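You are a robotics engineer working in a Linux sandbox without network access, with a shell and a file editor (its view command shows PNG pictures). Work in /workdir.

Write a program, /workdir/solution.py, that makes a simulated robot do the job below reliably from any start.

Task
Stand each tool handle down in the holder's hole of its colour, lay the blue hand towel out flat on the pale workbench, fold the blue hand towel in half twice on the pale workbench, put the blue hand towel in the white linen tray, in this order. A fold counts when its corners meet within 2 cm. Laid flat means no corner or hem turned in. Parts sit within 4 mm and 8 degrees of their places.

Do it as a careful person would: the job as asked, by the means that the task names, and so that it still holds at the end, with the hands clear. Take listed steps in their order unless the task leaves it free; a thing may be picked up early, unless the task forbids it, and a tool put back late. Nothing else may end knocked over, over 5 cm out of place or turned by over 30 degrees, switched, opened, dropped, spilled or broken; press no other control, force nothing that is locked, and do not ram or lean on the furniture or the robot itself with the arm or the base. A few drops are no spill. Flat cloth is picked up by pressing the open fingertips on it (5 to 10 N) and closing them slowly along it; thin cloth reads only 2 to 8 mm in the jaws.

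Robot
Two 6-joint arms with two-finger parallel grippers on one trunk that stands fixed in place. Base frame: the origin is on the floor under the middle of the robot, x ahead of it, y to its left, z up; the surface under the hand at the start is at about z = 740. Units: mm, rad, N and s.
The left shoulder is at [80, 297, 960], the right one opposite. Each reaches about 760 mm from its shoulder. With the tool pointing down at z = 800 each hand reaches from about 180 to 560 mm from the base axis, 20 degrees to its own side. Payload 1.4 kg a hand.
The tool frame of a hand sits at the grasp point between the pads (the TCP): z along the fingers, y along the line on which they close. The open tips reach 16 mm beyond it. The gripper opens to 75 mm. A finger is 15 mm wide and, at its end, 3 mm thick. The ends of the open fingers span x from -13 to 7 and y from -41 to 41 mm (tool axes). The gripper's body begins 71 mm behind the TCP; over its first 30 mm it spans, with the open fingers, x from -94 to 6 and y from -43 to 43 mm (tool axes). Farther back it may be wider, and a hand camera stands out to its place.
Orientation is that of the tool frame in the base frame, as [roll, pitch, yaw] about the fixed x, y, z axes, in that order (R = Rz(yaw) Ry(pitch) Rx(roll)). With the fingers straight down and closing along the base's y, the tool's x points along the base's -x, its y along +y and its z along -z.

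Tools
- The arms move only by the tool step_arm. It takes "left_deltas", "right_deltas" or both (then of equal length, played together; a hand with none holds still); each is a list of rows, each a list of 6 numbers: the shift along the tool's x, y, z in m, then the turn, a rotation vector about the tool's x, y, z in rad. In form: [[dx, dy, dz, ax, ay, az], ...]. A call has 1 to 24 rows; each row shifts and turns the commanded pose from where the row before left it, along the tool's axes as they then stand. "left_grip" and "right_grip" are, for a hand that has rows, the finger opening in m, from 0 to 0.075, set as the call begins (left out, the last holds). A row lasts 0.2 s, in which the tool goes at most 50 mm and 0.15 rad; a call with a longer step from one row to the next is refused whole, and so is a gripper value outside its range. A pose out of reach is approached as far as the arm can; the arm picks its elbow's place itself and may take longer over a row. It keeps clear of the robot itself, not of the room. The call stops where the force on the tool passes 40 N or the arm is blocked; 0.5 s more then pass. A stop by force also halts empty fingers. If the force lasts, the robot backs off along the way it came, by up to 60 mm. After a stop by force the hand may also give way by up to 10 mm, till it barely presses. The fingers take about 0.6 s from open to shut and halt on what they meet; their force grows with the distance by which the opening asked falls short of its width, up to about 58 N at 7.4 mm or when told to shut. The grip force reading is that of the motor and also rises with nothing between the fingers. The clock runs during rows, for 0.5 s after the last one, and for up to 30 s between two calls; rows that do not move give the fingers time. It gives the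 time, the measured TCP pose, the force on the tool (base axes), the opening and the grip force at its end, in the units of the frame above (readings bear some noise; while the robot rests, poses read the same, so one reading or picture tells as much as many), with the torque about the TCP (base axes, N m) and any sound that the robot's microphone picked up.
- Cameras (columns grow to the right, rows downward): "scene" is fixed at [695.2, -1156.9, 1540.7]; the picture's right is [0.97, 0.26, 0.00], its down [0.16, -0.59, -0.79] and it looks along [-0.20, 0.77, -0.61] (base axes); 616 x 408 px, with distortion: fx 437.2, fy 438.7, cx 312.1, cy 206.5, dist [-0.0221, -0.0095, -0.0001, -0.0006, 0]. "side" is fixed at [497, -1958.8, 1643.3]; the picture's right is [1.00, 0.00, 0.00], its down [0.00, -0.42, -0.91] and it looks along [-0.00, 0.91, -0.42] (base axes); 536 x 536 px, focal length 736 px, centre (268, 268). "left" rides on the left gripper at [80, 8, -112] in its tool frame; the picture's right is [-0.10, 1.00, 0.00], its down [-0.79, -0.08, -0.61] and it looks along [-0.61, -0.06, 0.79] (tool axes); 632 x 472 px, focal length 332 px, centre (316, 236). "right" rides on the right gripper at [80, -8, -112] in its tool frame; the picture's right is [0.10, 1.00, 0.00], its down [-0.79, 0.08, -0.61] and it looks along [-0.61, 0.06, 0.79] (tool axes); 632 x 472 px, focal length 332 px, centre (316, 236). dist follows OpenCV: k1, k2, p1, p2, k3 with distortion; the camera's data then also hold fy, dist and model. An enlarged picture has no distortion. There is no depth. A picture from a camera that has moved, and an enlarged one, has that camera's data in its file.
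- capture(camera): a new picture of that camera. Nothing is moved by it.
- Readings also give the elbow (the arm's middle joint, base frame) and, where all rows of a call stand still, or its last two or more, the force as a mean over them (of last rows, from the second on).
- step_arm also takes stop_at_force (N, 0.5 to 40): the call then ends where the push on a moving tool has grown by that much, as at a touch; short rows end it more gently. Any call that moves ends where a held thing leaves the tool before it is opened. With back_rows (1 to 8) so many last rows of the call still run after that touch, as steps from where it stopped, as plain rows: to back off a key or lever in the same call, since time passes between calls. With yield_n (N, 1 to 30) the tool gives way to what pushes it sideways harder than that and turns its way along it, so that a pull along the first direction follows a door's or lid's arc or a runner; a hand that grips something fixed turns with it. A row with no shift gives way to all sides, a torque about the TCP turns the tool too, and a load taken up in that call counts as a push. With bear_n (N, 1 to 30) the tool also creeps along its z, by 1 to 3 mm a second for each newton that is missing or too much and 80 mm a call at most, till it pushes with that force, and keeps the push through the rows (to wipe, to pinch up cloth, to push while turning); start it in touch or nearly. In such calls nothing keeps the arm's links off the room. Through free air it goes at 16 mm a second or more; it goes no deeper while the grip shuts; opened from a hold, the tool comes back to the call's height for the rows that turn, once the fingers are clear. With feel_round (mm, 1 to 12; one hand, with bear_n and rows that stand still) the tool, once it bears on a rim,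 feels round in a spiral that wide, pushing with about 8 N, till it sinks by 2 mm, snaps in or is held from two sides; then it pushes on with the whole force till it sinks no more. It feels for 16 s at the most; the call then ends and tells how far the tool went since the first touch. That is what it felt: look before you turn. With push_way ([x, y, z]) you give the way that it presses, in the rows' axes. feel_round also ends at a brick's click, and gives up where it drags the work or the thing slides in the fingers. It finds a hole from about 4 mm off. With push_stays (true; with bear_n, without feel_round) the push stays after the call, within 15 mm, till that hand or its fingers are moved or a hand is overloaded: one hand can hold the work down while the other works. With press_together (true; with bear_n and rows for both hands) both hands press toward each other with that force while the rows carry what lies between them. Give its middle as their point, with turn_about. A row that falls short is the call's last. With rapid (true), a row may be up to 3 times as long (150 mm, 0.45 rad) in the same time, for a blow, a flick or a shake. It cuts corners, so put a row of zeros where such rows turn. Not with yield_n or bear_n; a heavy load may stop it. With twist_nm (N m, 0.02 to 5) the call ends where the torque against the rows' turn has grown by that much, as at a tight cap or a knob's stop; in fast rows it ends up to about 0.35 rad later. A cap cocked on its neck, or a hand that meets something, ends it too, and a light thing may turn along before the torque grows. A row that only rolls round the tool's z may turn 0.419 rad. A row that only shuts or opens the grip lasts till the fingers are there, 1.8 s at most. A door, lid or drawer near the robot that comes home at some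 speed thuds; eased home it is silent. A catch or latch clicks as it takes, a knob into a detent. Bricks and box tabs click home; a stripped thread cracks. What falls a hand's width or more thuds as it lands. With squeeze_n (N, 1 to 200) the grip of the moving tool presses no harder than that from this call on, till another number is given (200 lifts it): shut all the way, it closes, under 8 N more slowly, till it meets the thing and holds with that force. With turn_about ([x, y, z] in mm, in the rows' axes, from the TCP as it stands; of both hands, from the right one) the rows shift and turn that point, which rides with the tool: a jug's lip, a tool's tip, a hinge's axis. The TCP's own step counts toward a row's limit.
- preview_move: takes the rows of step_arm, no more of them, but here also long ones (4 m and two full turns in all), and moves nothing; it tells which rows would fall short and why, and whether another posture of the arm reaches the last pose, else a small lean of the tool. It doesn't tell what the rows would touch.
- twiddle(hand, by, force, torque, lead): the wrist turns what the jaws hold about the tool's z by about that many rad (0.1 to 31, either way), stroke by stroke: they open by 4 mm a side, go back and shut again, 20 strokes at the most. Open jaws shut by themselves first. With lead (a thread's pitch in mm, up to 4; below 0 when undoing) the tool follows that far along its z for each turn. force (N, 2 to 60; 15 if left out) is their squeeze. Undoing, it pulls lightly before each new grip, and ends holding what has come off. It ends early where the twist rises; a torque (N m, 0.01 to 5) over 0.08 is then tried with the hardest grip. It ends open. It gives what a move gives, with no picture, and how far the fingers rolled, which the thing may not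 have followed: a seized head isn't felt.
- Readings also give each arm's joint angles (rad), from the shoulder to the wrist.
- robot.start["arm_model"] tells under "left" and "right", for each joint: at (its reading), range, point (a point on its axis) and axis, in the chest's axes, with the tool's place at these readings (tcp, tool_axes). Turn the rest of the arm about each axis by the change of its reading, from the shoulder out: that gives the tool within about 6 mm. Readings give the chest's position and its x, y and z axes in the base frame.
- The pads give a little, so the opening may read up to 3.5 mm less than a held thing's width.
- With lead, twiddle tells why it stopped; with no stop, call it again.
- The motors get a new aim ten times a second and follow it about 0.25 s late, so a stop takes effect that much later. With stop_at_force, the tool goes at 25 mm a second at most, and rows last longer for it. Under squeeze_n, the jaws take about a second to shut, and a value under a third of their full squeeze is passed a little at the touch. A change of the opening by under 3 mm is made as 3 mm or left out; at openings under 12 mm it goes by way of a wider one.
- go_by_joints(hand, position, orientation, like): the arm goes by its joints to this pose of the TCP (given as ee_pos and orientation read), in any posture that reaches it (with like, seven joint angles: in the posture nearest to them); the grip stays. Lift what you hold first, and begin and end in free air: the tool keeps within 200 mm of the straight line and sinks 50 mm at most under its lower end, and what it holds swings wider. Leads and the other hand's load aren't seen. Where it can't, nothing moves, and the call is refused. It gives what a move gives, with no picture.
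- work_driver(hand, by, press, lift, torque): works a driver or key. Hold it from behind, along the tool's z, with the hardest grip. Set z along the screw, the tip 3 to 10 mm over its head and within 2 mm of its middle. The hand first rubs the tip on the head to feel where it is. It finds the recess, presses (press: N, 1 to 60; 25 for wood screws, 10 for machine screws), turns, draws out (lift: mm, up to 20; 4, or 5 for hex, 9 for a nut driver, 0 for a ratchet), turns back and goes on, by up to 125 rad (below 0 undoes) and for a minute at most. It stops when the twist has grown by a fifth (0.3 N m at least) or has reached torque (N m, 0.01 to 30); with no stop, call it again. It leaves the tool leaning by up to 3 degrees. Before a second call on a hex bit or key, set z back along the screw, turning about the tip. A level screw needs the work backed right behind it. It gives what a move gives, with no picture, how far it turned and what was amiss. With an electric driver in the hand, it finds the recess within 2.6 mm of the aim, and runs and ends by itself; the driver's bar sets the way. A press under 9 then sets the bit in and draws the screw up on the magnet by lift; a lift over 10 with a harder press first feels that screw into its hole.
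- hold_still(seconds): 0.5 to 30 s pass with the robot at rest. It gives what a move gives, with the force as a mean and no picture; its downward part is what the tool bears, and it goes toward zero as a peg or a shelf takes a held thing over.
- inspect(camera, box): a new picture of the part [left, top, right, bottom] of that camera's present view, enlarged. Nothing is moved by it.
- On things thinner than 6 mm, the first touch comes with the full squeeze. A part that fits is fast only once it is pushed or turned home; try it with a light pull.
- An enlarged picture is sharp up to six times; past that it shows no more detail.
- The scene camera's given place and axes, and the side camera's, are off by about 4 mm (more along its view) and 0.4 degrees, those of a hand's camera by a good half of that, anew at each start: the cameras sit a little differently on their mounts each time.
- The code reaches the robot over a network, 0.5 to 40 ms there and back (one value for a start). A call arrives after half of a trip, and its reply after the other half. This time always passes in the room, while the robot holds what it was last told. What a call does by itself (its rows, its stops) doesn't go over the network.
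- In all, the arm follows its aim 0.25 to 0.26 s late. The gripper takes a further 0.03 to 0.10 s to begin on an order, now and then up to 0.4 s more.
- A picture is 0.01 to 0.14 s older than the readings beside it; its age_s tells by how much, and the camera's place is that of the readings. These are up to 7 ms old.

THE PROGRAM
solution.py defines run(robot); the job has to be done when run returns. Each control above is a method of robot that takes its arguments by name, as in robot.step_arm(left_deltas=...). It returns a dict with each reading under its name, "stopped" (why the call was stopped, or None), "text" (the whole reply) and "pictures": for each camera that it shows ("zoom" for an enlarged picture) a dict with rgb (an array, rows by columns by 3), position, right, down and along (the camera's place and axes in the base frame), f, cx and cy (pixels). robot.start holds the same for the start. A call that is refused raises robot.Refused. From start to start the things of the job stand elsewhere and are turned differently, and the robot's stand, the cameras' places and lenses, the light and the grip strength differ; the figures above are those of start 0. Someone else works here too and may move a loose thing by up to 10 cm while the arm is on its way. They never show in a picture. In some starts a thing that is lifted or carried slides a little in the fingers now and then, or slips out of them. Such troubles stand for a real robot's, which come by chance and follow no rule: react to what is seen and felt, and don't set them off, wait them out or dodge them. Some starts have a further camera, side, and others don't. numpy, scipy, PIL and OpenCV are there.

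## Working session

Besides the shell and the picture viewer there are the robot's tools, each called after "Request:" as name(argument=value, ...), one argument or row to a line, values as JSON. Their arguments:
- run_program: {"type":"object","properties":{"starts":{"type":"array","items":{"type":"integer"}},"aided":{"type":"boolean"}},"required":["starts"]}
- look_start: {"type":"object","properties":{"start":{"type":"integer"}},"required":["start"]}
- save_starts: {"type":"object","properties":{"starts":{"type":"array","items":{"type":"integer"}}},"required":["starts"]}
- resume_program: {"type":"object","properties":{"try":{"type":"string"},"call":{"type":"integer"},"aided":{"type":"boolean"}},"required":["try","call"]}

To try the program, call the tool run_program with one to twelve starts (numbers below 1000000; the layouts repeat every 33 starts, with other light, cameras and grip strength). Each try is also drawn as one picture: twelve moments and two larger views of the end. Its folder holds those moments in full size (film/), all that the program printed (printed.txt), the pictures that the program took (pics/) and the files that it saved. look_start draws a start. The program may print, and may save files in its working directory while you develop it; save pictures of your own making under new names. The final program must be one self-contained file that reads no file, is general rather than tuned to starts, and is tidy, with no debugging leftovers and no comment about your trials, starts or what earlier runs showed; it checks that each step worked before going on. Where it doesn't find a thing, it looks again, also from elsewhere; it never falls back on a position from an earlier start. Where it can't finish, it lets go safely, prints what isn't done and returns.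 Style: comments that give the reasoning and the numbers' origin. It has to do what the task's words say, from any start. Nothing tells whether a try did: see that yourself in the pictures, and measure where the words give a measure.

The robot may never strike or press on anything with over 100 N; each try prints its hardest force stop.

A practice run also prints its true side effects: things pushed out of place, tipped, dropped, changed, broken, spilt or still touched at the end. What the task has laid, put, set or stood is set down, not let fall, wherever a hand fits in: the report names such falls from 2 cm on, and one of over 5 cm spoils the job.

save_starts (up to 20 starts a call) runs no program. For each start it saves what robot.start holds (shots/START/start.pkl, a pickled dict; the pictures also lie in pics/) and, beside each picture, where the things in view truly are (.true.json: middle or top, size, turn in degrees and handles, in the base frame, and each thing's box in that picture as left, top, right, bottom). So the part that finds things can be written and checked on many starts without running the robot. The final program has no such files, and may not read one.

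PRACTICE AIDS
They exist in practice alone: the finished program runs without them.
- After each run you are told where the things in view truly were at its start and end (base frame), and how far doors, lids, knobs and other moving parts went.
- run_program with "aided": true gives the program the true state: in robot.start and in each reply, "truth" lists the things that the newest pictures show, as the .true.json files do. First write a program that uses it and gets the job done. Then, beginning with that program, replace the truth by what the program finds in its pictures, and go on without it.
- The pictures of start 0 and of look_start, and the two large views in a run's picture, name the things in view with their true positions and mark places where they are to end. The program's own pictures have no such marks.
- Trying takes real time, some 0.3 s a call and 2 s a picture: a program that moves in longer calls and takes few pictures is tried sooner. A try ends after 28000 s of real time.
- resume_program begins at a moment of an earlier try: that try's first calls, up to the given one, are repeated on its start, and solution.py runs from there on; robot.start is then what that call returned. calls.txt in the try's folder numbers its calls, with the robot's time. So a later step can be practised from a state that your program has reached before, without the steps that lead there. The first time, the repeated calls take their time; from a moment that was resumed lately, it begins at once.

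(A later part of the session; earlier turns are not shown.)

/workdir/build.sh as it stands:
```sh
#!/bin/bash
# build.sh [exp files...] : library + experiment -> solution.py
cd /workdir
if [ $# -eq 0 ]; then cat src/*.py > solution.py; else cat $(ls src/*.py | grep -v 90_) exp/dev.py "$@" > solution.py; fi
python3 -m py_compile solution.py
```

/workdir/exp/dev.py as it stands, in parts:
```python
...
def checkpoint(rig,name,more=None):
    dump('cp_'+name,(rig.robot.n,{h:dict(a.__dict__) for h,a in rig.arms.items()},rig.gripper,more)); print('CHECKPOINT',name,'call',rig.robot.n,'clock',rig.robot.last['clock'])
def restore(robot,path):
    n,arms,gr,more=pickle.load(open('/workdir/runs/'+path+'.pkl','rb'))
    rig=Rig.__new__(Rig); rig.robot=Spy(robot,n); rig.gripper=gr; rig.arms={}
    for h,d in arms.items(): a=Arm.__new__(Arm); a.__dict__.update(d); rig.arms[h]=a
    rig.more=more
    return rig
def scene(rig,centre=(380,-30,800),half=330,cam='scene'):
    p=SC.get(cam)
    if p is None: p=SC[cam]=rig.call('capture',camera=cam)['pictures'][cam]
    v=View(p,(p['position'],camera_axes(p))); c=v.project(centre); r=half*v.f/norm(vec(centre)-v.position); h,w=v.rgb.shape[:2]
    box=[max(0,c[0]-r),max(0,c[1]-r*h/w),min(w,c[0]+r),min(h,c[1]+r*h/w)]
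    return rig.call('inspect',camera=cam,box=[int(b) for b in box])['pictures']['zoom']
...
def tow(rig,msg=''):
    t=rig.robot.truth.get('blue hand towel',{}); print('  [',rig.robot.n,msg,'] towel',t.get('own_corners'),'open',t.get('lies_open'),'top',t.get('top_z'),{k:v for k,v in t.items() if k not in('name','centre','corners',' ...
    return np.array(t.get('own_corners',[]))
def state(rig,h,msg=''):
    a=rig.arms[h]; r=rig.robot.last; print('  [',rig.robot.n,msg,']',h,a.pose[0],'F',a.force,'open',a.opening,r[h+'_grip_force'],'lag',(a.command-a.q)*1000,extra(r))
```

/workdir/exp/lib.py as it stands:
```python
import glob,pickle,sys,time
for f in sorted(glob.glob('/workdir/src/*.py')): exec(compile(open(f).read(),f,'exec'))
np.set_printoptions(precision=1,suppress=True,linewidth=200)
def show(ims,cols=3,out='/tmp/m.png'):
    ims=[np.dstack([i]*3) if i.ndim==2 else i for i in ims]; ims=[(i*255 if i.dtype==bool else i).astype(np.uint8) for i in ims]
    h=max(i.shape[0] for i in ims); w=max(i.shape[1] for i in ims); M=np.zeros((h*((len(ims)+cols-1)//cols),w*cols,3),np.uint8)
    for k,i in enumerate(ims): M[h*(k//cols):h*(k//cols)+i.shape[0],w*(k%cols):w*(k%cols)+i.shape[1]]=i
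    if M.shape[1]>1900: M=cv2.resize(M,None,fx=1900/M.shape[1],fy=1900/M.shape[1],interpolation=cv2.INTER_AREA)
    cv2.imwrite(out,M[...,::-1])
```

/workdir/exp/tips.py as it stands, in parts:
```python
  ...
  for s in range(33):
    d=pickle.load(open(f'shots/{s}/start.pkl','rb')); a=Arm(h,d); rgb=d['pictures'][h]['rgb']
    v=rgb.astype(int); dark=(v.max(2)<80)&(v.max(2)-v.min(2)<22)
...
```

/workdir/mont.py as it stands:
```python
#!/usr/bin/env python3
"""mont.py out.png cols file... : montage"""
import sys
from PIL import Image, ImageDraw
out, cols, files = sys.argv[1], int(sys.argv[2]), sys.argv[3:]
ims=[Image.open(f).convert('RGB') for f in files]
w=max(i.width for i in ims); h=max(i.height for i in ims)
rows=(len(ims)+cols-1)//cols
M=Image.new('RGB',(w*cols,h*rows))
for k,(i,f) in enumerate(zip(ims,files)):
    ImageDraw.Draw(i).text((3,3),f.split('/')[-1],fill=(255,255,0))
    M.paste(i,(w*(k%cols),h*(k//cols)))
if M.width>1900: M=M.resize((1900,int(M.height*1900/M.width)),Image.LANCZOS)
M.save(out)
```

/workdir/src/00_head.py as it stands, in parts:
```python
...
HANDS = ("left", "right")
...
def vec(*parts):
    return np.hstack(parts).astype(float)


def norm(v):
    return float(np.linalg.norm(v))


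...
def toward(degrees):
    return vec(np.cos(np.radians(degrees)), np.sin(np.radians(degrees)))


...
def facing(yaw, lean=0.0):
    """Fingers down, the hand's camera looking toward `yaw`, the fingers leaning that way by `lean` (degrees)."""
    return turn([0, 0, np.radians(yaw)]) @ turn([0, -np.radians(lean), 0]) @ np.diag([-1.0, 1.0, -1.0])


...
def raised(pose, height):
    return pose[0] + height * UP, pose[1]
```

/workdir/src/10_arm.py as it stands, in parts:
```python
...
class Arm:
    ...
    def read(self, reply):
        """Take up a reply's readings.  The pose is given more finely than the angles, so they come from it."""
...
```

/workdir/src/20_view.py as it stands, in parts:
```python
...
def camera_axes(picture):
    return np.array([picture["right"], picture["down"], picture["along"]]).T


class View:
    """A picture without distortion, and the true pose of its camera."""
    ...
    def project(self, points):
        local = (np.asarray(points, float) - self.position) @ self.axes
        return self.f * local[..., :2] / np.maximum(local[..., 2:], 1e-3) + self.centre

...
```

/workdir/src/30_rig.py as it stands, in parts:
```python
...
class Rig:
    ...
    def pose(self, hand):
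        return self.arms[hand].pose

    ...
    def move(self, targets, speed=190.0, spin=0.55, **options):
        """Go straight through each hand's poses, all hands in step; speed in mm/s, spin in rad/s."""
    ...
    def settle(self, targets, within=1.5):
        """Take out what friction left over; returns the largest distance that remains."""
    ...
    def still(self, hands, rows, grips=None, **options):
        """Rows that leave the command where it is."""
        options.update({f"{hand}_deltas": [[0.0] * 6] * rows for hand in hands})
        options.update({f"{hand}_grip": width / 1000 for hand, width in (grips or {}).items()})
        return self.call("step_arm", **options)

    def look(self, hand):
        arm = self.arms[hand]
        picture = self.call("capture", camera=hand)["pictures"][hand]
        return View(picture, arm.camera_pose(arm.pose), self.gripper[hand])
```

```bash
cd /workdir; python3 mont.py /tmp/m.png 2 start0/pics/000_scene.png start0/pics/000_side.png start0/pics/000_left.png start0/pics/000_right.png; cat runs/006_start1/printed.txt; cat shots/1/pics/000_scene.true.json | head -c 3000
```

```text
calibrated: pictures agree within 0.89 mm
left [ 0.1  0.9 -0.1 -1.5  0.6 -0.7] [-5.1  1.1  5.6] [-0.2 -0.9] [-1.5 -0.1 -3. ] [-0.4  0.  -0.2]
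right [ 0.  -0.1  0.4  0.5 -0.5 -1. ] [ 5.1 -1.1  1.4] [ 0.1 -0.8] [-2.3 -1.2  0. ] [-0.1  0.1 -0.1]
CHECKPOINT cal call 25 clock 32.6
  [ 25  ] towel [[438.0, -85.0, 741.0], [466.0, -171.0, 789.0], [339.0, -223.0, 741.0], [176.0, -31.0, 734.0]] open 0.35 top 802.0 {}
  [ 29 low ] left [210.1 -53.9 761. ] F [0.9 0.2 0.7] open 40.1 0.1 lag [ 4.4  7.7 14.  -8.8 -4.7  6.7] []
   ! 31 None ["left hand out of reach, approached as far as the arm can: row 2 (row 2: the arm would meet the robot's body; short by 0.0 mm and 0.0 rad)"]
  [ 31 bear ] left [209.6 -54.3 759.3] F [0.7 0.  4.3] open 40.1 0.0 lag [ 3.3  6.4  9.5 -0.9 -5.4  5.5] ["left hand out of reach, approached as far as the arm can: row 2 (row 2: the arm would meet the robot's body; short by 0.0 mm and 0.0 rad)"]
   ! 33 None ["left hand out of reach, approached as far as the arm can: row 1 (row 1: the arm would meet the robot's body; short by 0.0 mm and 0.0 rad)"]
  [ 33 close 28 ] left [209.  -54.5 759.2] F [-0.1  1.   3.9] open 26.4 0.2 lag [ 3.3  5.3 10.7 -2.  -1.9  6.4] ["left hand out of reach, approached as far as the arm can: row 1 (row 1: the arm would meet the robot's body; short by 0.0 mm and 0.0 rad)"]
  [ 34  ] towel [[438.0, -85.0, 741.0], [466.0, -172.0, 789.0], [339.0, -222.0, 741.0], [184.0, -26.0, 741.0]] open 0.35 top 802.0 {}
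   ! 35 None ["left hand out of reach, approached as far as the arm can: row 1 (row 1: the arm would meet the robot's body; short by 0.0 mm and 0.0 rad)"]
  [ 35 close 16 ] left [209.3 -54.3 758.9] F [-1.8  4.1  6. ] open 16.6 0.1 lag [ 5.1  4.2 11.3 -2.3  1.6  6.3] ["left hand out of reach, approached as far as the arm can: row 1 (row 1: the arm would meet the robot's body; short by 0.0 mm and 0.0 rad)"]
  [ 36  ] towel [[438.0, -83.0, 741.0], [466.0, -172.0, 789.0], [339.0, -222.0, 741.0], [194.0, -23.0, 741.0]] open 0.35 top 801.0 {}
   ! 37 None ["left hand out of reach, approached as far as the arm can: row 1 (row 1: the arm would meet the robot's body; short by 0.0 mm and 0.0 rad)"]
  [ 37 close 0 ] left [208.8 -54.6 759.1] F [-1.1  1.2  4.2] open 1.9 50.8 lag [ 3.6  3.8 13.1 -4.   0.6  6.8] ["left hand out of reach, approached as far as the arm can: row 1 (row 1: the arm would meet the robot's body; short by 0.0 mm and 0.0 rad)"]
  [ 38  ] towel [[438.0, -83.0, 741.0], [466.0, -172.0, 789.0], [338.0, -222.0, 741.0], [189.0, -22.0, 741.0]] open 0.34 top 800.0 {}
  [ 39 lift ] left [213.9 -55.9 790.6] F [ 0.9 -4.1 -1.9] open 1.9 51.2 lag [ -2.6 -15.  -15.    8.8   0.    7.5] []
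  [ 42  ] towel [[438.0, -83.0, 741.0], [466.0, -171.0, 789.0], [339.0, -222.0, 741.0], [183.0, -31.0, 772.0]] open 0.34 top 794.0 {}
  [ 43 lift ] left [329.7  51.  946.9] F [ 1.  -1.  -0.2] open 1.9 51.0 lag [ -6.2  12.4 -15.    8.8  -7.5  -7.5] []
  [ 45  ] towel [[440.0, -80.0, 742.0], [465.0, -173.0, 789.0], [207.0, 23.0, 741.0], [305.0, 82.0, 927.0]] open 0.32 top 941.0 {}
12.750907182693481
  [ 46 lift ] left [ 378.6   51.6 1099. ] F [ 2.2 -2.1  1.1] open 1.9 50.6 lag [ -3.6 -15.   15.   -8.8  -2.7   7.5] []
  [ 47  ] towel [[435.0, -64.0, 741.0], [409.0, -177.0, 741.0], [435.0, 17.0, 852.0], [357.0, 59.0, 1059.0]] open 0.25 top 1091.0 {}
  [ 48 lift ] left [ 418.4   51.6 1198.3] F [ 3.6 -2.4  3.8] open 1.9 50.3 lag [-3.3 -3.6 -1.8 -4.8  7.5  5.8] []
  [ 52  ] towel [[423.0, 34.0, 762.0], [435.0, -78.0, 741.0], [473.0, 46.0, 958.0], [413.0, 50.0, 1153.0]] open 0.13 top 1199.0 {}
CHECKPOINT hang call 52 clock 55.7
{"time_s": 0.0, "things": [{"name": "clay tool holder", "centre": [512.0, 290.0, 771.0], "size": [190.0, 60.0, 45.0], "yaw": -90.0, "tilt": 0, "foot_top_z": [749.0, 794.0], "box": [359, 118, 380, 155]}, {"name": "red round brush", "centre": [252.0, 295.0, 767.0], "size": [13.0, 13.0, 150.0], "yaw": 135.0, "tilt": 90, "foot_top_z": [761.0, 774.0], "box": [300, 120, 310, 139]}, {"name": "blue flat brush", "centre": [297.0, 296.0, 767.0], "size": [14.0, 13.0, 148.0], "yaw": 135.0, "tilt": 90, "foot_top_z": [760.0, 774.0], "box": [311, 119, 320, 141]}, {"name": "green loop tool", "centre": [342.0, 293.0, 767.0], "size": [19.0, 13.0, 154.0], "yaw": 134.0, "tilt": 90, "foot_top_z": [758.0, 776.0], "box": [323, 121, 331, 143]}, {"name": "yellow ball tool", "centre": [387.0, 295.0, 767.0], "size": [13.0, 13.0, 150.0], "yaw": 139.0, "tilt": 90, "foot_top_z": [761.0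, 774.0], "box": [334, 122, 342, 144]}, {"name": "black paddle tool", "centre": [432.0, 294.0, 767.0], "size": [13.0, 13.0, 152.0], "yaw": 137.0, "tilt": 90, "foot_top_z": [761.0, 774.0], "box": [346, 123, 353, 145]}, {"name": "blue hand towel", "centre": [371.0, -108.0, 757.0], "corners": [[300.0, -219.0, 742.0], [472.0, -165.0, 777.0], [481.0, -45.0, 742.0], [176.0, -31.0, 734.0]], "top_z": 802.0, "own_corners": [[438.0, -85.0, 741.0], [466.0, -171.0, 789.0], [339.0, -223.0, 741.0], [176.0, -31.0, 734.0]], "lies_open": 0.35, "box": [261, 181, 358, 229]}, {"name": "pale workbench", "top": [532.0, -100.0, 740.0], "size": [1190.0, 690.0], "yaw": -90.0}, {"name": "kit tray", "top": [396.0, -505.0, 744.0], "size": [219.0, 314.0], "yaw": -87.0}, {"name": "tool rest", "centre": [342.0, 324.0, 757.0], "size": [108.0, 220.0, 17.0], "yaw": -90.0, "tilt": 0, "foot_top_z": [749.0, 766.0], "box": [298, 121, 356, 141]}, {"name": "tool board", "centre": [387.0, 290.0, 744.0], "size": [210.0, 330.0, 9.0], "yaw": -90.0, "tilt": 0, "foot_top_z": [740.0, 749.0], "box": [290, 121, 381, 159]}]}
```

View /tmp/m.png

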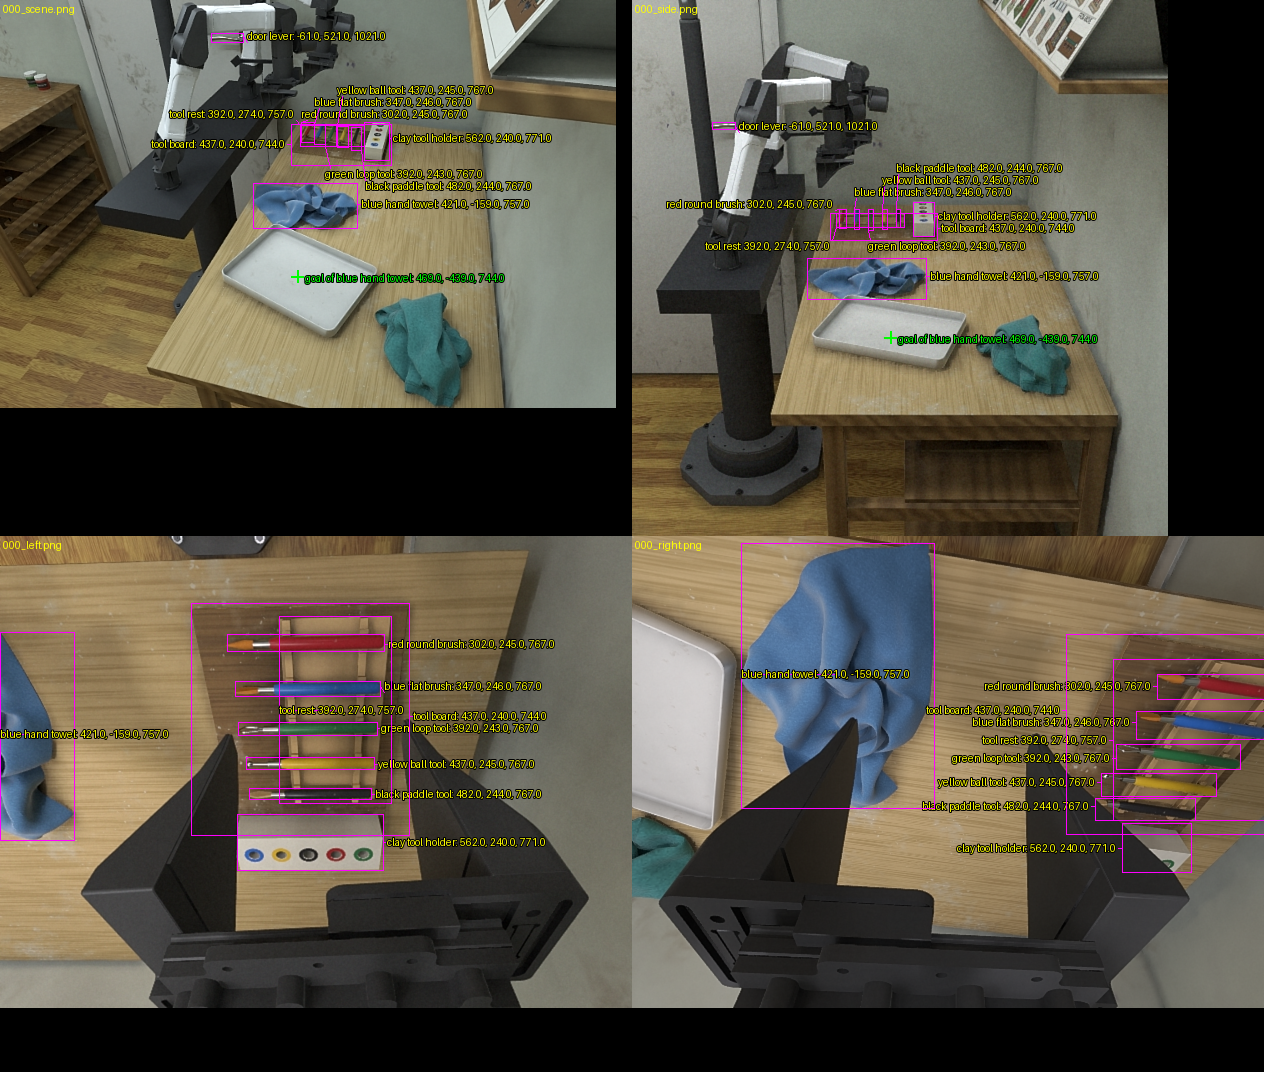

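```bash
cd /workdir; cat > /tmp/a.py <<'E'
exec(open('/workdir/exp/lib.py').read())
import json
ims=[]
for s in (0,1,2,3,4,5):
    st=pickle.load(open(f'shots/{s}/start.pkl','rb'))
    for cam in ('right',):
        p=st['pictures'][cam]; v=View(p,(p['position'],camera_axes(p)))
        t=[t for t in json.load(open(f'shots/{s}/pics/000_scene.true.json'))['things'] if t['name']=='blue hand towel'][0]
        im=v.rgb.copy()
        for k,c in enumerate(t['own_corners']):
            u=v.project(c).astype(int); cv2.circle(im,tuple(map(int,u)),4,(255,0,0),1); cv2.putText(im,str(k+1),tuple(map(int,u+5)),0,.5,(255,255,0))
        ims.append(im)
show(ims,3)
E
python3 /tmp/a.py; ls runs/006_start1/pics | head -50
```

```text
000_left.json
000_left.png
000_right.json
000_right.png
000_scene.json
000_scene.png
000_side.json
000_side.png
002_left.json
002_left.png
003_right.json
003_right.png
006_left.json
006_left.png
007_right.json
007_right.png
009_left.json
009_left.png
010_right.json
010_right.png
012_left.json
012_left.png
013_right.json
013_right.png
016_left.json
016_left.png
017_right.json
017_right.png
019_left.json
019_left.png
020_right.json
020_right.png
023_left.json
023_left.png
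024_right.json
024_right.png
026_left.json
026_left.png
027_right.json
027_right.png
032_left.json
032_left.png
035_left.json
035_left.png
037_left.json
037_left.png
039_left.json
039_left.png
041_left.json
041_left.png
```

View /tmp/m.png

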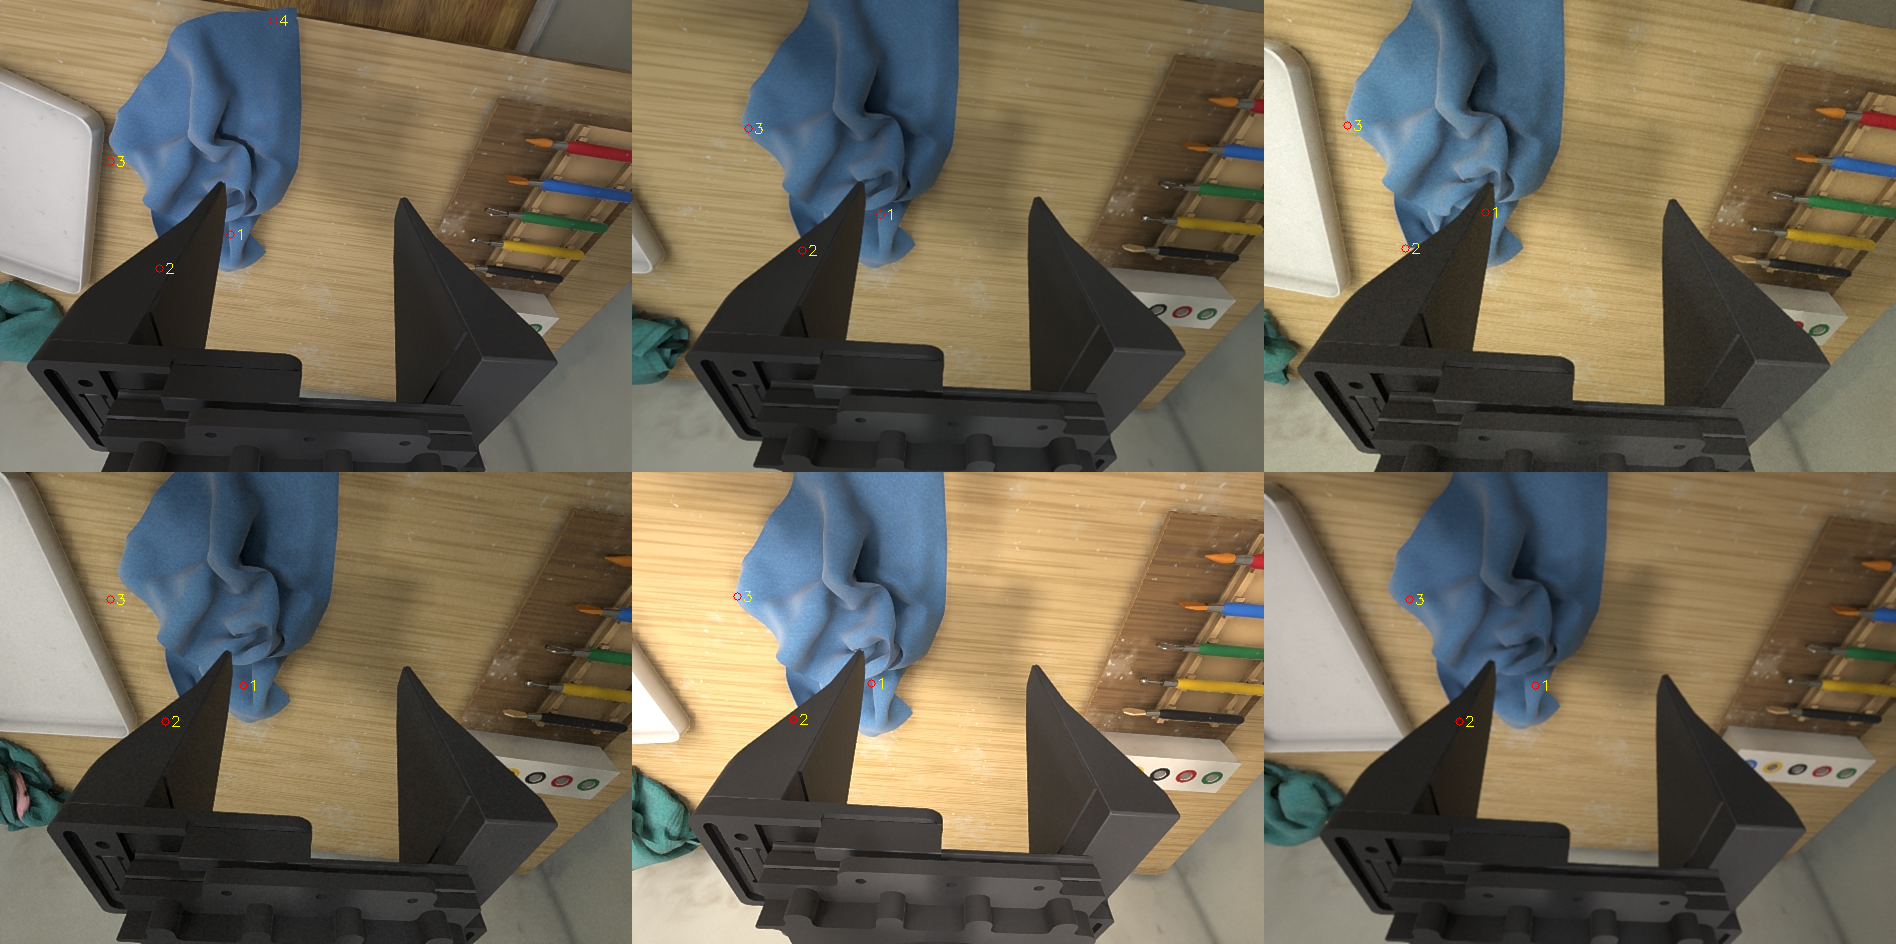

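```bash
cd /workdir; cat > exp/t2.py <<'E'
def pinch(rig,spots,width=36,z=762,steps=(24,12,0),n=7):
    hs=list(spots)
    up={h:(vec(p,820),R) for h,(p,R) in spots.items()}
    rig.move(up,grips={h:width for h in hs}); rig.settle(up,2.5)
    rig.move({h:(vec(p,z),R) for h,(p,R) in spots.items()},speed=80)
    rig.still(hs,8,bear_n=n)
    for h in hs: state(rig,h,'bear')
    for w in steps:
        rig.still(hs,4,grips={h:w for h in hs},bear_n=n)
    for h in hs: state(rig,h,'closed')
def dist(c): print('   edges',[round(norm(c[k]-c[(k+1)%4])) for k in range(4)],'diag',round(norm(c[0]-c[2])),round(norm(c[1]-c[3])))
def run(robot):
    rig=restore(robot,'006_start1/cp_cal')
    c=np.array([[438.0, -85.0, 741.0], [466.0, -171.0, 789.0], [339.0, -223.0, 741.0], [176.0, -31.0, 734.0]])
    t=time.time()
    rig.move({'left':(vec(230,-30,900),facing(-70)),'right':(vec(345,-200,900),facing(70))})
    rig.look('left'); rig.look('right')
    pinch(rig,{'left':(vec(210,-54),facing(-70)),'right':(c[2][:2]+24*toward(80),facing(70))})
    rig.look('left'); rig.look('right'); tow(rig)
    L,Rr=rig.pose('left'),rig.pose('right')
    rig.move({'left':raised(L,60),'right':raised(Rr,60)},speed=100)
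    rig.move({'left':(vec(330,40,980),facing(-45,10)),'right':(vec(330,-160,980),facing(45,10))},speed=130)
    scene(rig,(380,-50,950),400,'side'); dist(tow(rig)); print(time.time()-t)
    rig.move({'left':(vec(450,60,1230),facing(-30,70)),'right':(vec(450,-160,1230),facing(30,70))},speed=130)
    scene(rig,(450,-50,1000),400,'side'); scene(rig,(450,-50,1000),400); dist(tow(rig)); print(time.time()-t)
    checkpoint(rig,'hang2')
    for w in (240,255,270):
        rig.move({'left':(vec(450,-50+w/2,1230),facing(-30,70)),'right':(vec(450,-50-w/2,1230),facing(30,70))},speed=50)
        for h in HANDS: state(rig,h,f'w {w}')
        scene(rig,(450,-50,1000),400); dist(tow(rig))
    rig.look('left'); rig.look('right')
E
./build.sh exp/t2.py
```

```text
(no output)
```

Request:
resume_program(
  try="006_start1",
  call=25,
  aided=true,
)

```text
start 1: the program ran to its end; ended at 66 s after 29 calls; force stops 0; side effects: kit towel is still touched; picture: runs/007_start1/film.png
truly, at the start (base frame, mm): clay tool holder middle [512.0, 290.0, 771.0], turned -90.0 degrees; red round brush middle [252.0, 295.0, 767.0], turned 135.0 degrees; blue flat brush middle [297.0, 296.0, 767.0], turned 135.0 degrees; green loop tool middle [342.0, 293.0, 767.0], turned 134.0 degrees; yellow ball tool middle [387.0, 295.0, 767.0], turned 139.0 degrees; black paddle tool middle [432.0, 294.0, 767.0], turned 137.0 degrees; blue hand towel middle [371.0, -108.0, 757.0], its own corners [[438.0, -85.0, 741.0], [466.0, -171.0, 789.0], [339.0, -223.0, 741.0], [176.0, -31.0, 734.0]], 35% lying open; pale workbench top [532.0, -100.0, 740.0], turned -90.0 degrees; kit tray top [396.0, -505.0, 744.0], turned -87.0 degrees; tool rest middle [342.0, 324.0, 757.0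], turned -90.0 degrees; tool board middle [387.0, 290.0, 744.0], turned -90.0 degrees
truly, at the end (base frame, mm): clay tool holder middle [512.0, 290.0, 771.0], turned -90.0 degrees; red round brush middle [252.0, 295.0, 767.0], turned 135.0 degrees; blue flat brush middle [297.0, 296.0, 767.0], turned 135.0 degrees; green loop tool middle [342.0, 293.0, 767.0], turned 134.0 degrees; yellow ball tool middle [387.0, 295.0, 767.0], turned 139.0 degrees; black paddle tool middle [432.0, 294.0, 767.0], turned 137.0 degrees; blue hand towel middle [471.0, -70.0, 1063.0], its own corners [[478.0, 24.0, 812.0], [526.0, -191.0, 864.0], [427.0, -175.0, 1197.0], [450.0, 49.0, 1178.0]], 9% lying open; pale workbench top [532.0, -100.0, 740.0], turned -90.0 degrees; kit tray top [396.0, -505.0, 744.0], turned -87.0 degrees
.1 lag [ 2.1  6.7  8.   5.8 -5.2  3.1] []
  [ 33 bear ] right [ 340.7 -198.4  758.6] F [-0.9 -0.7  7. ] open 36.0 0.1 lag [-0.1  1.6 10.4  0.7  4.1  2.3] []
  [ 36 closed ] left [206.9 -56.7 758.2] F [-1.6  2.6  8.8] open 1.9 50.7 lag [ 0.6  4.3 11.3  4.4  5.8  3.7] []
  [ 36 closed ] right [ 335.7 -198.6  758.7] F [-1.1  0.4  9.5] open 3.1 11.0 lag [ -4.4   1.    8.6 -13.3   4.2  -3.1] []
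  [ 38  ] towel [[438.0, -83.0, 741.0], [466.0, -171.0, 789.0], [349.0, -211.0, 749.0], [182.0, -28.0, 741.0]] open 0.33 top 798.0 {}
   ! 40 None ['left hand out of reach, approached as far as the arm can: row 3 (row 3: the arm would meet the other arm; short by 13.0 mm and 0.035 rad)', 'right hand out of reach, approached as far as the arm can: row 3 (row 3: the arm would meet the other arm; short by 10.0 mm and 0.017 rad)']
  [ 42  ] towel [[438.0, -83.0, 741.0], [466.0, -172.0, 789.0], [322.0, -225.0, 856.0], [217.0, -3.0, 806.0]] open 0.29 top 858.0 {}
   edges [105, 167, 251, 244] diag 216 301
80.41317415237427
  [ 46  ] towel [[508.0, 2.0, 805.0], [445.0, -205.0, 867.0], [431.0, -176.0, 1193.0], [450.0, 38.0, 1179.0]] open 0.14 top 1244.0 {}
   edges [225, 328, 215, 380] diag 434 395
101.71770572662354
CHECKPOINT hang2 call 46 clock 63.3
  [ 47 w 240 ] left [ 447.8   64.8 1228.8] F [ 3.5 -4.6  4.5] open 1.9 51.3 lag [ -6.2 -13.6   9.3  -4.    7.5   7.5] []
  [ 47 w 240 ] right [ 448.7 -165.5 1229. ] F [ 0.1  1.4 -0.9] open 2.9 9.7 lag [-6.3 -7.5 -0.2  3.3 -7.5 -7.5] []
  [ 48  ] towel [[479.0, 29.0, 810.0], [524.0, -217.0, 863.0], [428.0, -173.0, 1195.0], [453.0, 43.0, 1184.0]] open 0.09 top 1247.0 {}
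   edges [256, 348, 218, 375] diag 438 419
  [ 49 w 255 ] left [ 446.5   67.6 1226.4] F [ 4.5 -5.3  3.8] open 1.9 50.9 lag [ -6.2 -15.    3.7   8.8   7.5  -6.8] []
  [ 49 w 255 ] right [ 448.1 -169.3 1231.6] F [1.1 3.6 0.5] open 2.9 10.2 lag [ -6.3  -7.2 -15.    8.8   7.5  -7.5] []
  [ 50  ] towel [[479.0, 23.0, 811.0], [515.0, -227.0, 865.0], [428.0, -175.0, 1196.0], [451.0, 46.0, 1180.0]] open 0.09 top 1245.0 {}
   edges [258, 346, 223, 371] diag 436 422
  [ 51 w 270 ] left [ 446.3   71.7 1223.1] F [ 3.4 -8.8  1.7] open 1.9 50.9 lag [ -6.2 -15.   -3.9   8.8   7.5  -7.5] []
  [ 51 w 270 ] right [ 445.2 -171.3 1233.5] F [1.6 6.3 0.2] open 2.9 10.4 lag [ -6.3 -10.4 -13.1   8.8   7.5  -7.5] []
  [ 52  ] towel [[475.0, 26.0, 812.0], [529.0, -188.0, 864.0], [427.0, -175.0, 1197.0], [450.0, 49.0, 1178.0]] open 0.09 top 1247.0 {}
   edges [227, 349, 226, 368] diag 437 401
```

```bash
cd /workdir; ls runs/007_start1/pics/*.png; python3 mont.py /tmp/m.png 3 $(ls runs/007_start1/pics/*.png | tail -12); head -20 runs/007_start1/printed.txt
```

```text
runs/007_start1/pics/032_left.png
runs/007_start1/pics/033_right.png
runs/007_start1/pics/046_left.png
runs/007_start1/pics/047_right.png
runs/007_start1/pics/050_side.png
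runs/007_start1/pics/051_zoom.png
runs/007_start1/pics/054_zoom.png
runs/007_start1/pics/055_scene.png
runs/007_start1/pics/056_zoom.png
runs/007_start1/pics/058_zoom.png
runs/007_start1/pics/060_zoom.png
runs/007_start1/pics/062_zoom.png
runs/007_start1/pics/063_left.png
runs/007_start1/pics/064_right.png
   ! 29 None ["left hand out of reach, approached as far as the arm can: row 3 (row 3: the arm would meet the robot's body; short by 23.0 mm and 0.0 rad)"]
  [ 33 bear ] left [209.5 -55.2 758.5] F [-0.3  1.5  5.6] open 36.0 0.1 lag [ 2.1  6.7  8.   5.8 -5.2  3.1] []
  [ 33 bear ] right [ 340.7 -198.4  758.6] F [-0.9 -0.7  7. ] open 36.0 0.1 lag [-0.1  1.6 10.4  0.7  4.1  2.3] []
  [ 36 closed ] left [206.9 -56.7 758.2] F [-1.6  2.6  8.8] open 1.9 50.7 lag [ 0.6  4.3 11.3  4.4  5.8  3.7] []
  [ 36 closed ] right [ 335.7 -198.6  758.7] F [-1.1  0.4  9.5] open 3.1 11.0 lag [ -4.4   1.    8.6 -13.3   4.2  -3.1] []
  [ 38  ] towel [[438.0, -83.0, 741.0], [466.0, -171.0, 789.0], [349.0, -211.0, 749.0], [182.0, -28.0, 741.0]] open 0.33 top 798.0 {}
   ! 40 None ['left hand out of reach, approached as far as the arm can: row 3 (row 3: the arm would meet the other arm; short by 13.0 mm and 0.035 rad)', 'right hand out of reach, approached as far as the arm can: row 3 (row 3: the arm would meet the other arm; short by 10.0 mm and 0.017 rad)']
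  [ 42  ] towel [[438.0, -83.0, 741.0], [466.0, -172.0, 789.0], [322.0, -225.0, 856.0], [217.0, -3.0, 806.0]] open 0.29 top 858.0 {}
   edges [105, 167, 251, 244] diag 216 301
80.41317415237427
  [ 46  ] towel [[508.0, 2.0, 805.0], [445.0, -205.0, 867.0], [431.0, -176.0, 1193.0], [450.0, 38.0, 1179.0]] open 0.14 top 1244.0 {}
   edges [225, 328, 215, 380] diag 434 395
101.71770572662354
CHECKPOINT hang2 call 46 clock 63.3
  [ 47 w 240 ] left [ 447.8   64.8 1228.8] F [ 3.5 -4.6  4.5] open 1.9 51.3 lag [ -6.2 -13.6   9.3  -4.    7.5   7.5] []
  [ 47 w 240 ] right [ 448.7 -165.5 1229. ] F [ 0.1  1.4 -0.9] open 2.9 9.7 lag [-6.3 -7.5 -0.2  3.3 -7.5 -7.5] []
  [ 48  ] towel [[479.0, 29.0, 810.0], [524.0, -217.0, 863.0], [428.0, -173.0, 1195.0], [453.0, 43.0, 1184.0]] open 0.09 top 1247.0 {}
   edges [256, 348, 218, 375] diag 438 419
  [ 49 w 255 ] left [ 446.5   67.6 1226.4] F [ 4.5 -5.3  3.8] open 1.9 50.9 lag [ -6.2 -15.    3.7   8.8   7.5  -6.8] []
  [ 49 w 255 ] right [ 448.1 -169.3 1231.6] F [1.1 3.6 0.5] open 2.9 10.2 lag [ -6.3  -7.2 -15.    8.8   7.5  -7.5] []
```

View /tmp/m.png

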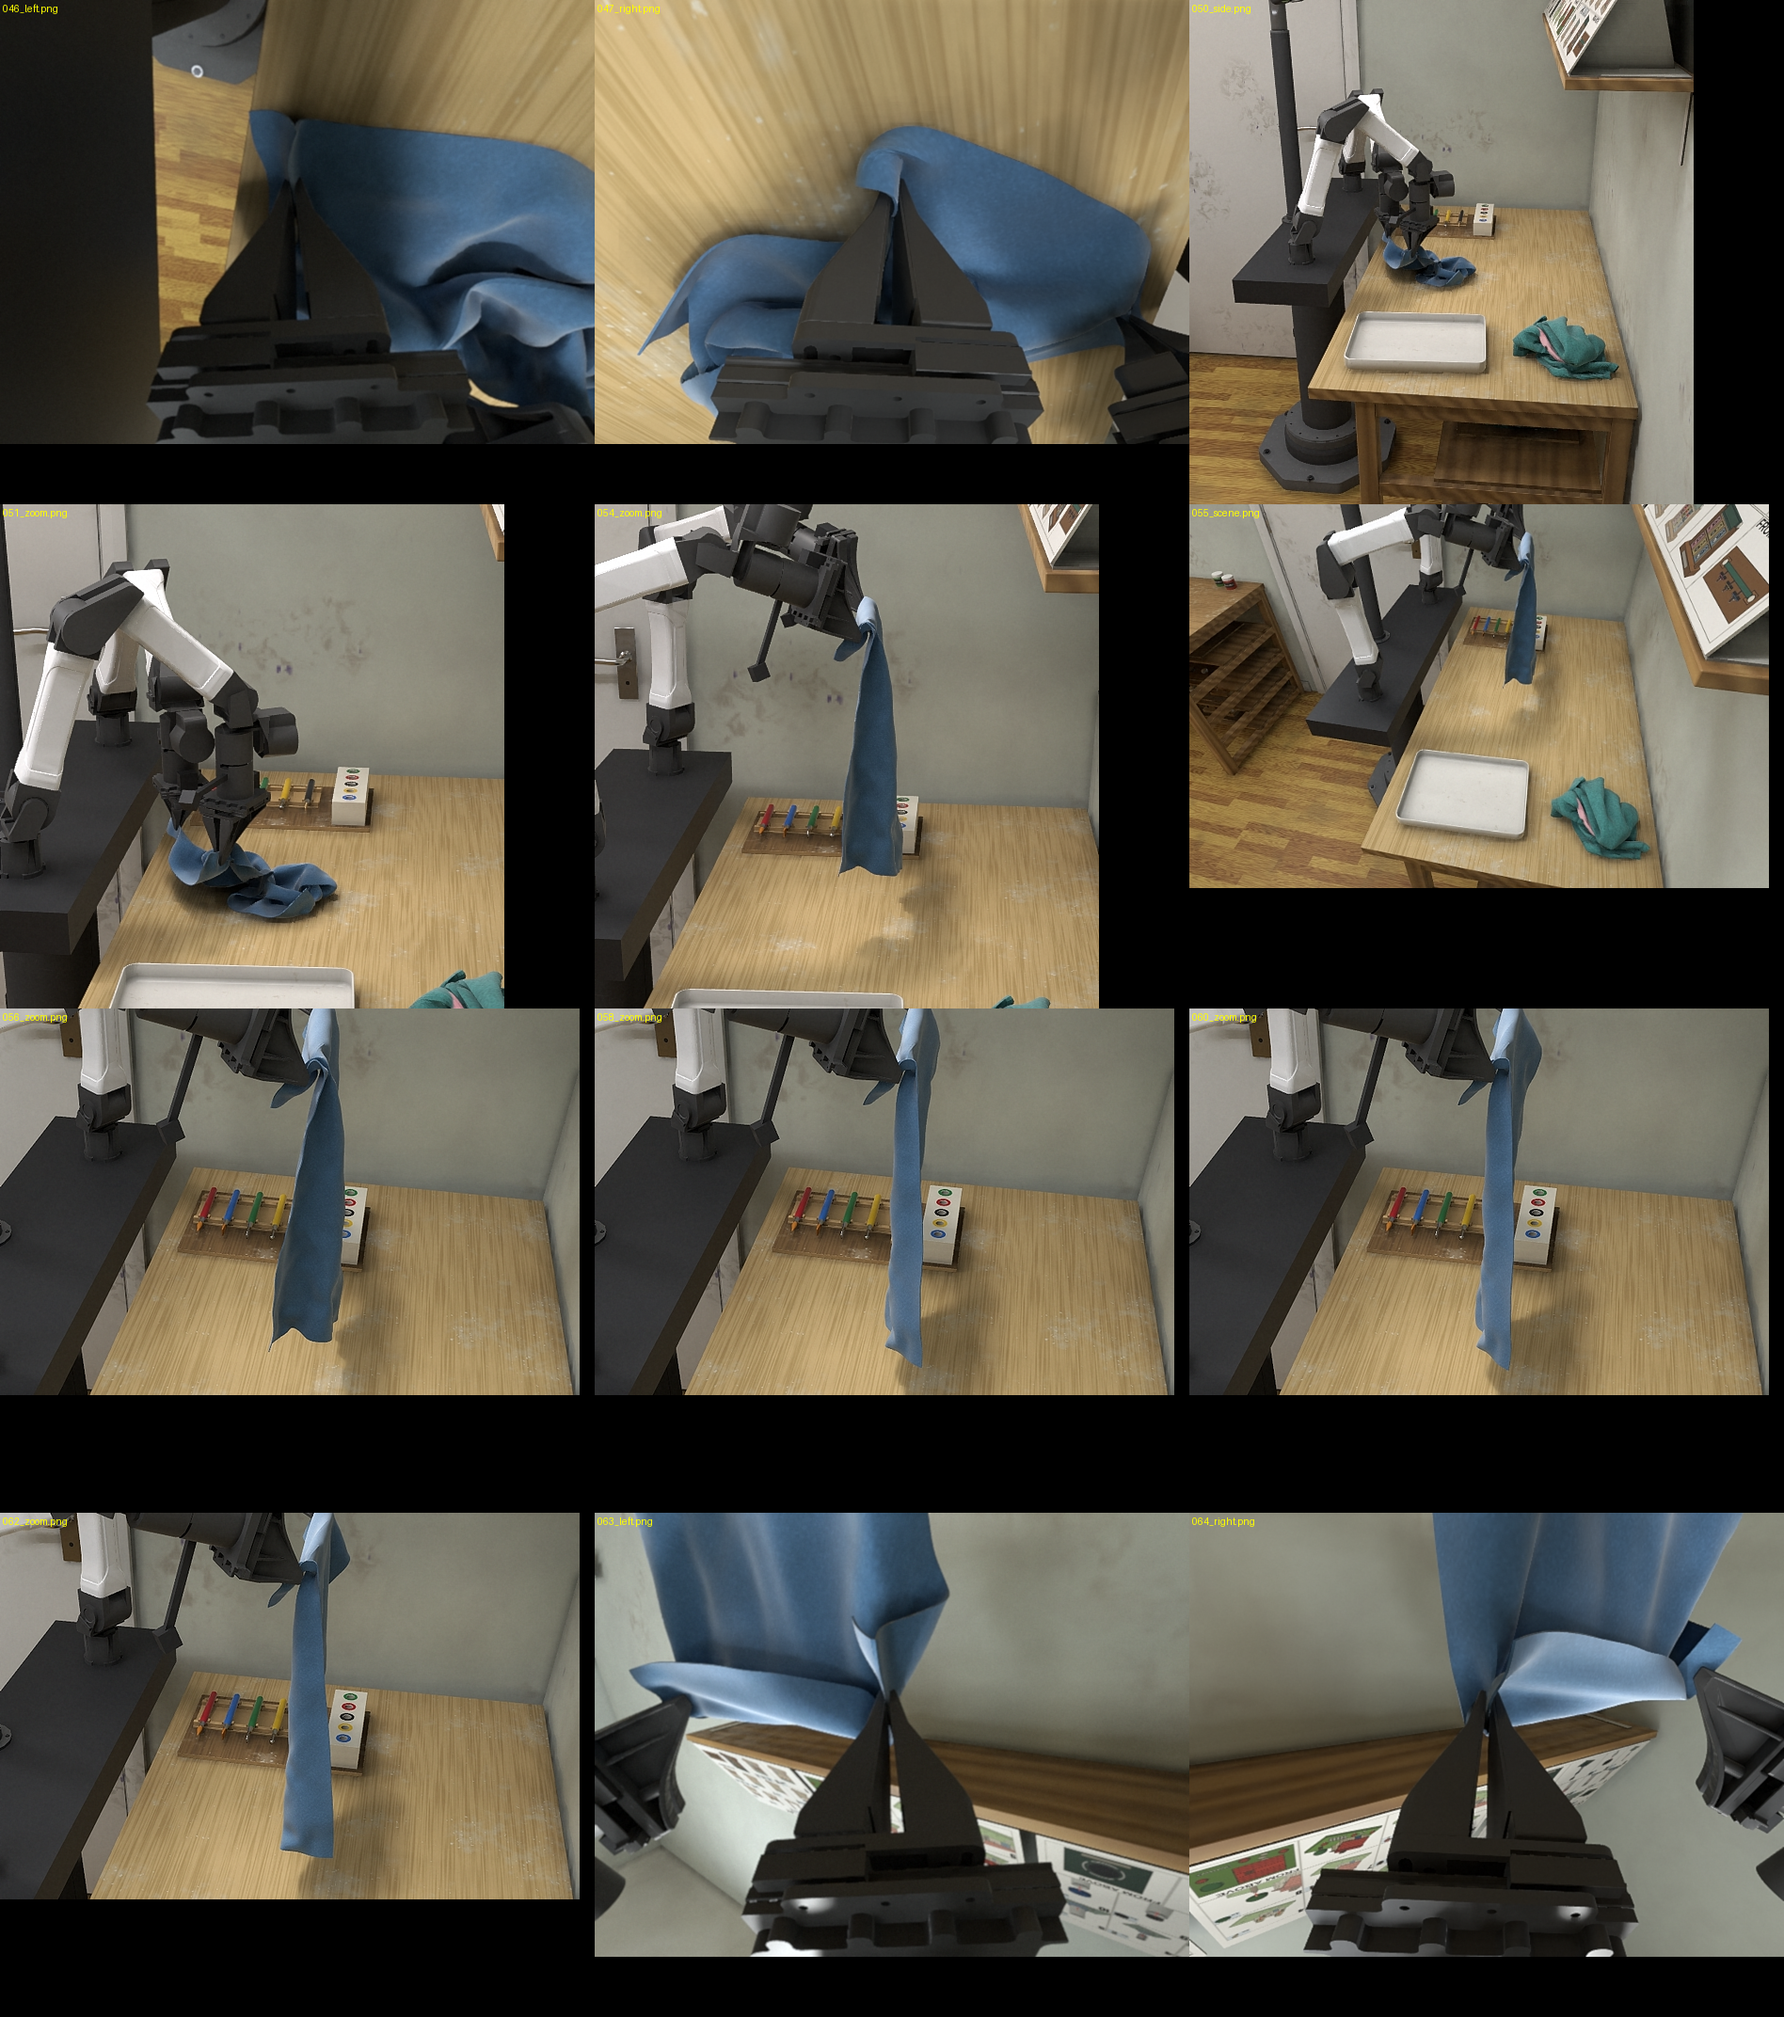

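```bash
cd /workdir; cat >> exp/dev.py <<'E'
def dist(c): print('   edges',[round(norm(c[k]-c[(k+1)%4])) for k in range(4)],'diag',round(norm(c[0]-c[2])),round(norm(c[1]-c[3])))
def pinch0(rig,spots,width=36,z=762,steps=(24,12,0),n=7):
    hs=list(spots)
    up={h:(vec(p,820),R) for h,(p,R) in spots.items()}
    rig.move(up,grips={h:width for h in hs}); rig.settle(up,2.5)
    rig.move({h:(vec(p,z),R) for h,(p,R) in spots.items()},speed=80)
    rig.still(hs,8,bear_n=n)
    for h in hs: state(rig,h,'bear')
    for w in steps:
        rig.still(hs,4,grips={h:w for h in hs},bear_n=n)
    for h in hs: state(rig,h,'closed')
E
cat > exp/t3.py <<'E'
def run(robot):
    rig=restore(robot,'007_start1/cp_hang2'); t=time.time()
    def two(x,z,lean,w=236,y=-70,yaw=20): return {'left':(vec(x,y+w/2,z),facing(-yaw,lean)),'right':(vec(x,y-w/2,z),facing(yaw,lean))}
    rig.move(two(640,1200,75),speed=100,grips={'left':0,'right':0})
    for h in HANDS: state(rig,h)
    rig.still(HANDS,8); scene(rig,(500,-50,950),400,'side'); dist(tow(rig))
    rig.move(two(620,1120,65),speed=100);  scene(rig,(500,-50,950),400,'side'); dist(tow(rig))
    rig.move(two(440,940,30),speed=100);  scene(rig,(500,-50,900),400,'side'); dist(tow(rig))
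    rig.move(two(290,790,0),speed=100);  scene(rig,(500,-50,800),400,'side'); dist(tow(rig))
    rig.move(two(250,768,0),speed=60);  scene(rig,(450,-50,750),300); dist(tow(rig)); print(time.time()-t)
    rig.look('left'); rig.look('right')
    checkpoint(rig,'down')
    rig.still(HANDS,5,grips={'left':36,'right':36}); rig.look('left'); rig.look('right')
    rig.move(two(250,850,0),speed=100); 
    rig.move(two(380,1050,15,w=300,yaw=0),grips={'left':75,'right':75}); rig.look('left'); rig.look('right'); scene(rig,(450,-50,750),300); dist(tow(rig)); print(time.time()-t)
    checkpoint(rig,'laid')
E
./build.sh exp/t3.py; tail -3 runs/007_start1/calls.txt | cut -c1-150;  head -30 runs/007_start1/calls.txt | cut -c1-100 | tail -8
```

```text
52 66.3 s inspect
53 66.4 s capture
54 66.4 s capture
23 21.8 s capture
24 21.8 s capture
25 32.6 s step_arm
26 35.8 s step_arm
27 35.8 s capture
28 35.9 s capture
29 37.0 s step_arm
30 37.9 s step_arm
```

Request:
resume_program(
  try="007_start1",
  call=46,
  aided=true,
)

```text
start 1: the program crashed; ended at 63 s after 0 calls; force stops 0; side effects: kit towel is still touched; picture: runs/008_start1/film.png
truly, at the start (base frame, mm): clay tool holder middle [512.0, 290.0, 771.0], turned -90.0 degrees; red round brush middle [252.0, 295.0, 767.0], turned 135.0 degrees; blue flat brush middle [297.0, 296.0, 767.0], turned 135.0 degrees; green loop tool middle [342.0, 293.0, 767.0], turned 134.0 degrees; yellow ball tool middle [387.0, 295.0, 767.0], turned 139.0 degrees; black paddle tool middle [432.0, 294.0, 767.0], turned 137.0 degrees; blue hand towel middle [371.0, -108.0, 757.0], its own corners [[438.0, -85.0, 741.0], [466.0, -171.0, 789.0], [339.0, -223.0, 741.0], [176.0, -31.0, 734.0]], 35% lying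 open; pale workbench top [532.0, -100.0, 740.0], turned -90.0 degrees; kit tray top [396.0, -505.0, 744.0], turned -87.0 degrees; tool rest middle [342.0, 324.0, 757.0], turned -90.0 degrees; tool board middle [387.0, 290.0, 744.0], turned -90.0 degrees
truly, at the end (base frame, mm): clay tool holder middle [512.0, 290.0, 771.0], turned -90.0 degrees; red round brush middle [252.0, 295.0, 767.0], turned 135.0 degrees; blue flat brush middle [297.0, 296.0, 767.0], turned 135.0 degrees; green loop tool middle [342.0, 293.0, 767.0], turned 134.0 degrees; yellow ball tool middle [387.0, 295.0, 767.0], turned 139.0 degrees; blue hand towel middle [486.0, -72.0, 1061.0], its own corners [[508.0, 2.0, 805.0], [446.0, -205.0, 867.0], [431.0, -176.0, 1193.0], [450.0, 38.0, 1179.0]], 13% lying open; pale workbench top [532.0, -100.0, 740.0], turned -90.0 degrees; kit tray top [396.0, -505.0, 744.0], turned -87.0 degrees
Traceback (most recent call last):
  File "solution.py", line 577, in run
    rig.move(two(640,1200,75),speed=100,grips={'left':0,'right':0})
    ~~~~~~~~^^^^^^^^^^^^^^^^^^^^^^^^^^^^^^^^^^^^^^^^^^^^^^^^^^^^^^^
  File "solution.py", line 364, in move
    return self.follow(paths, **options)
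           ~~~~~~~~~~~^^^^^^^^^^^^^^^^^^
  File "solution.py", line 325, in follow
    tracks = {hand: [self.arms[hand].command] + self.arms[hand].commands(path) for hand, path in paths.items()}
                                                ~~~~~~~~~~~~~~~~~~~~~~~~^^^^^^
  File "solution.py", line 201, in commands
    ahead = self.solve(pose, q)
  File "solution.py", line 169, in solve
    q = self.invert(nominal, self.q if seed is None else seed) - self.errors[:6]
        ~~~~~~~~~~~^^^^^^^^^^^^^^^^^^^^^^^^^^^^^^^^^^^^^^^^^^^
  File "solution.py", line 163, in invert
    raise OutOfReach(f"the {self.hand} hand can't reach {np.round(pose[0])}")
<run_path>.OutOfReach: the left hand can't reach [ 649.   46. 1184.]
```

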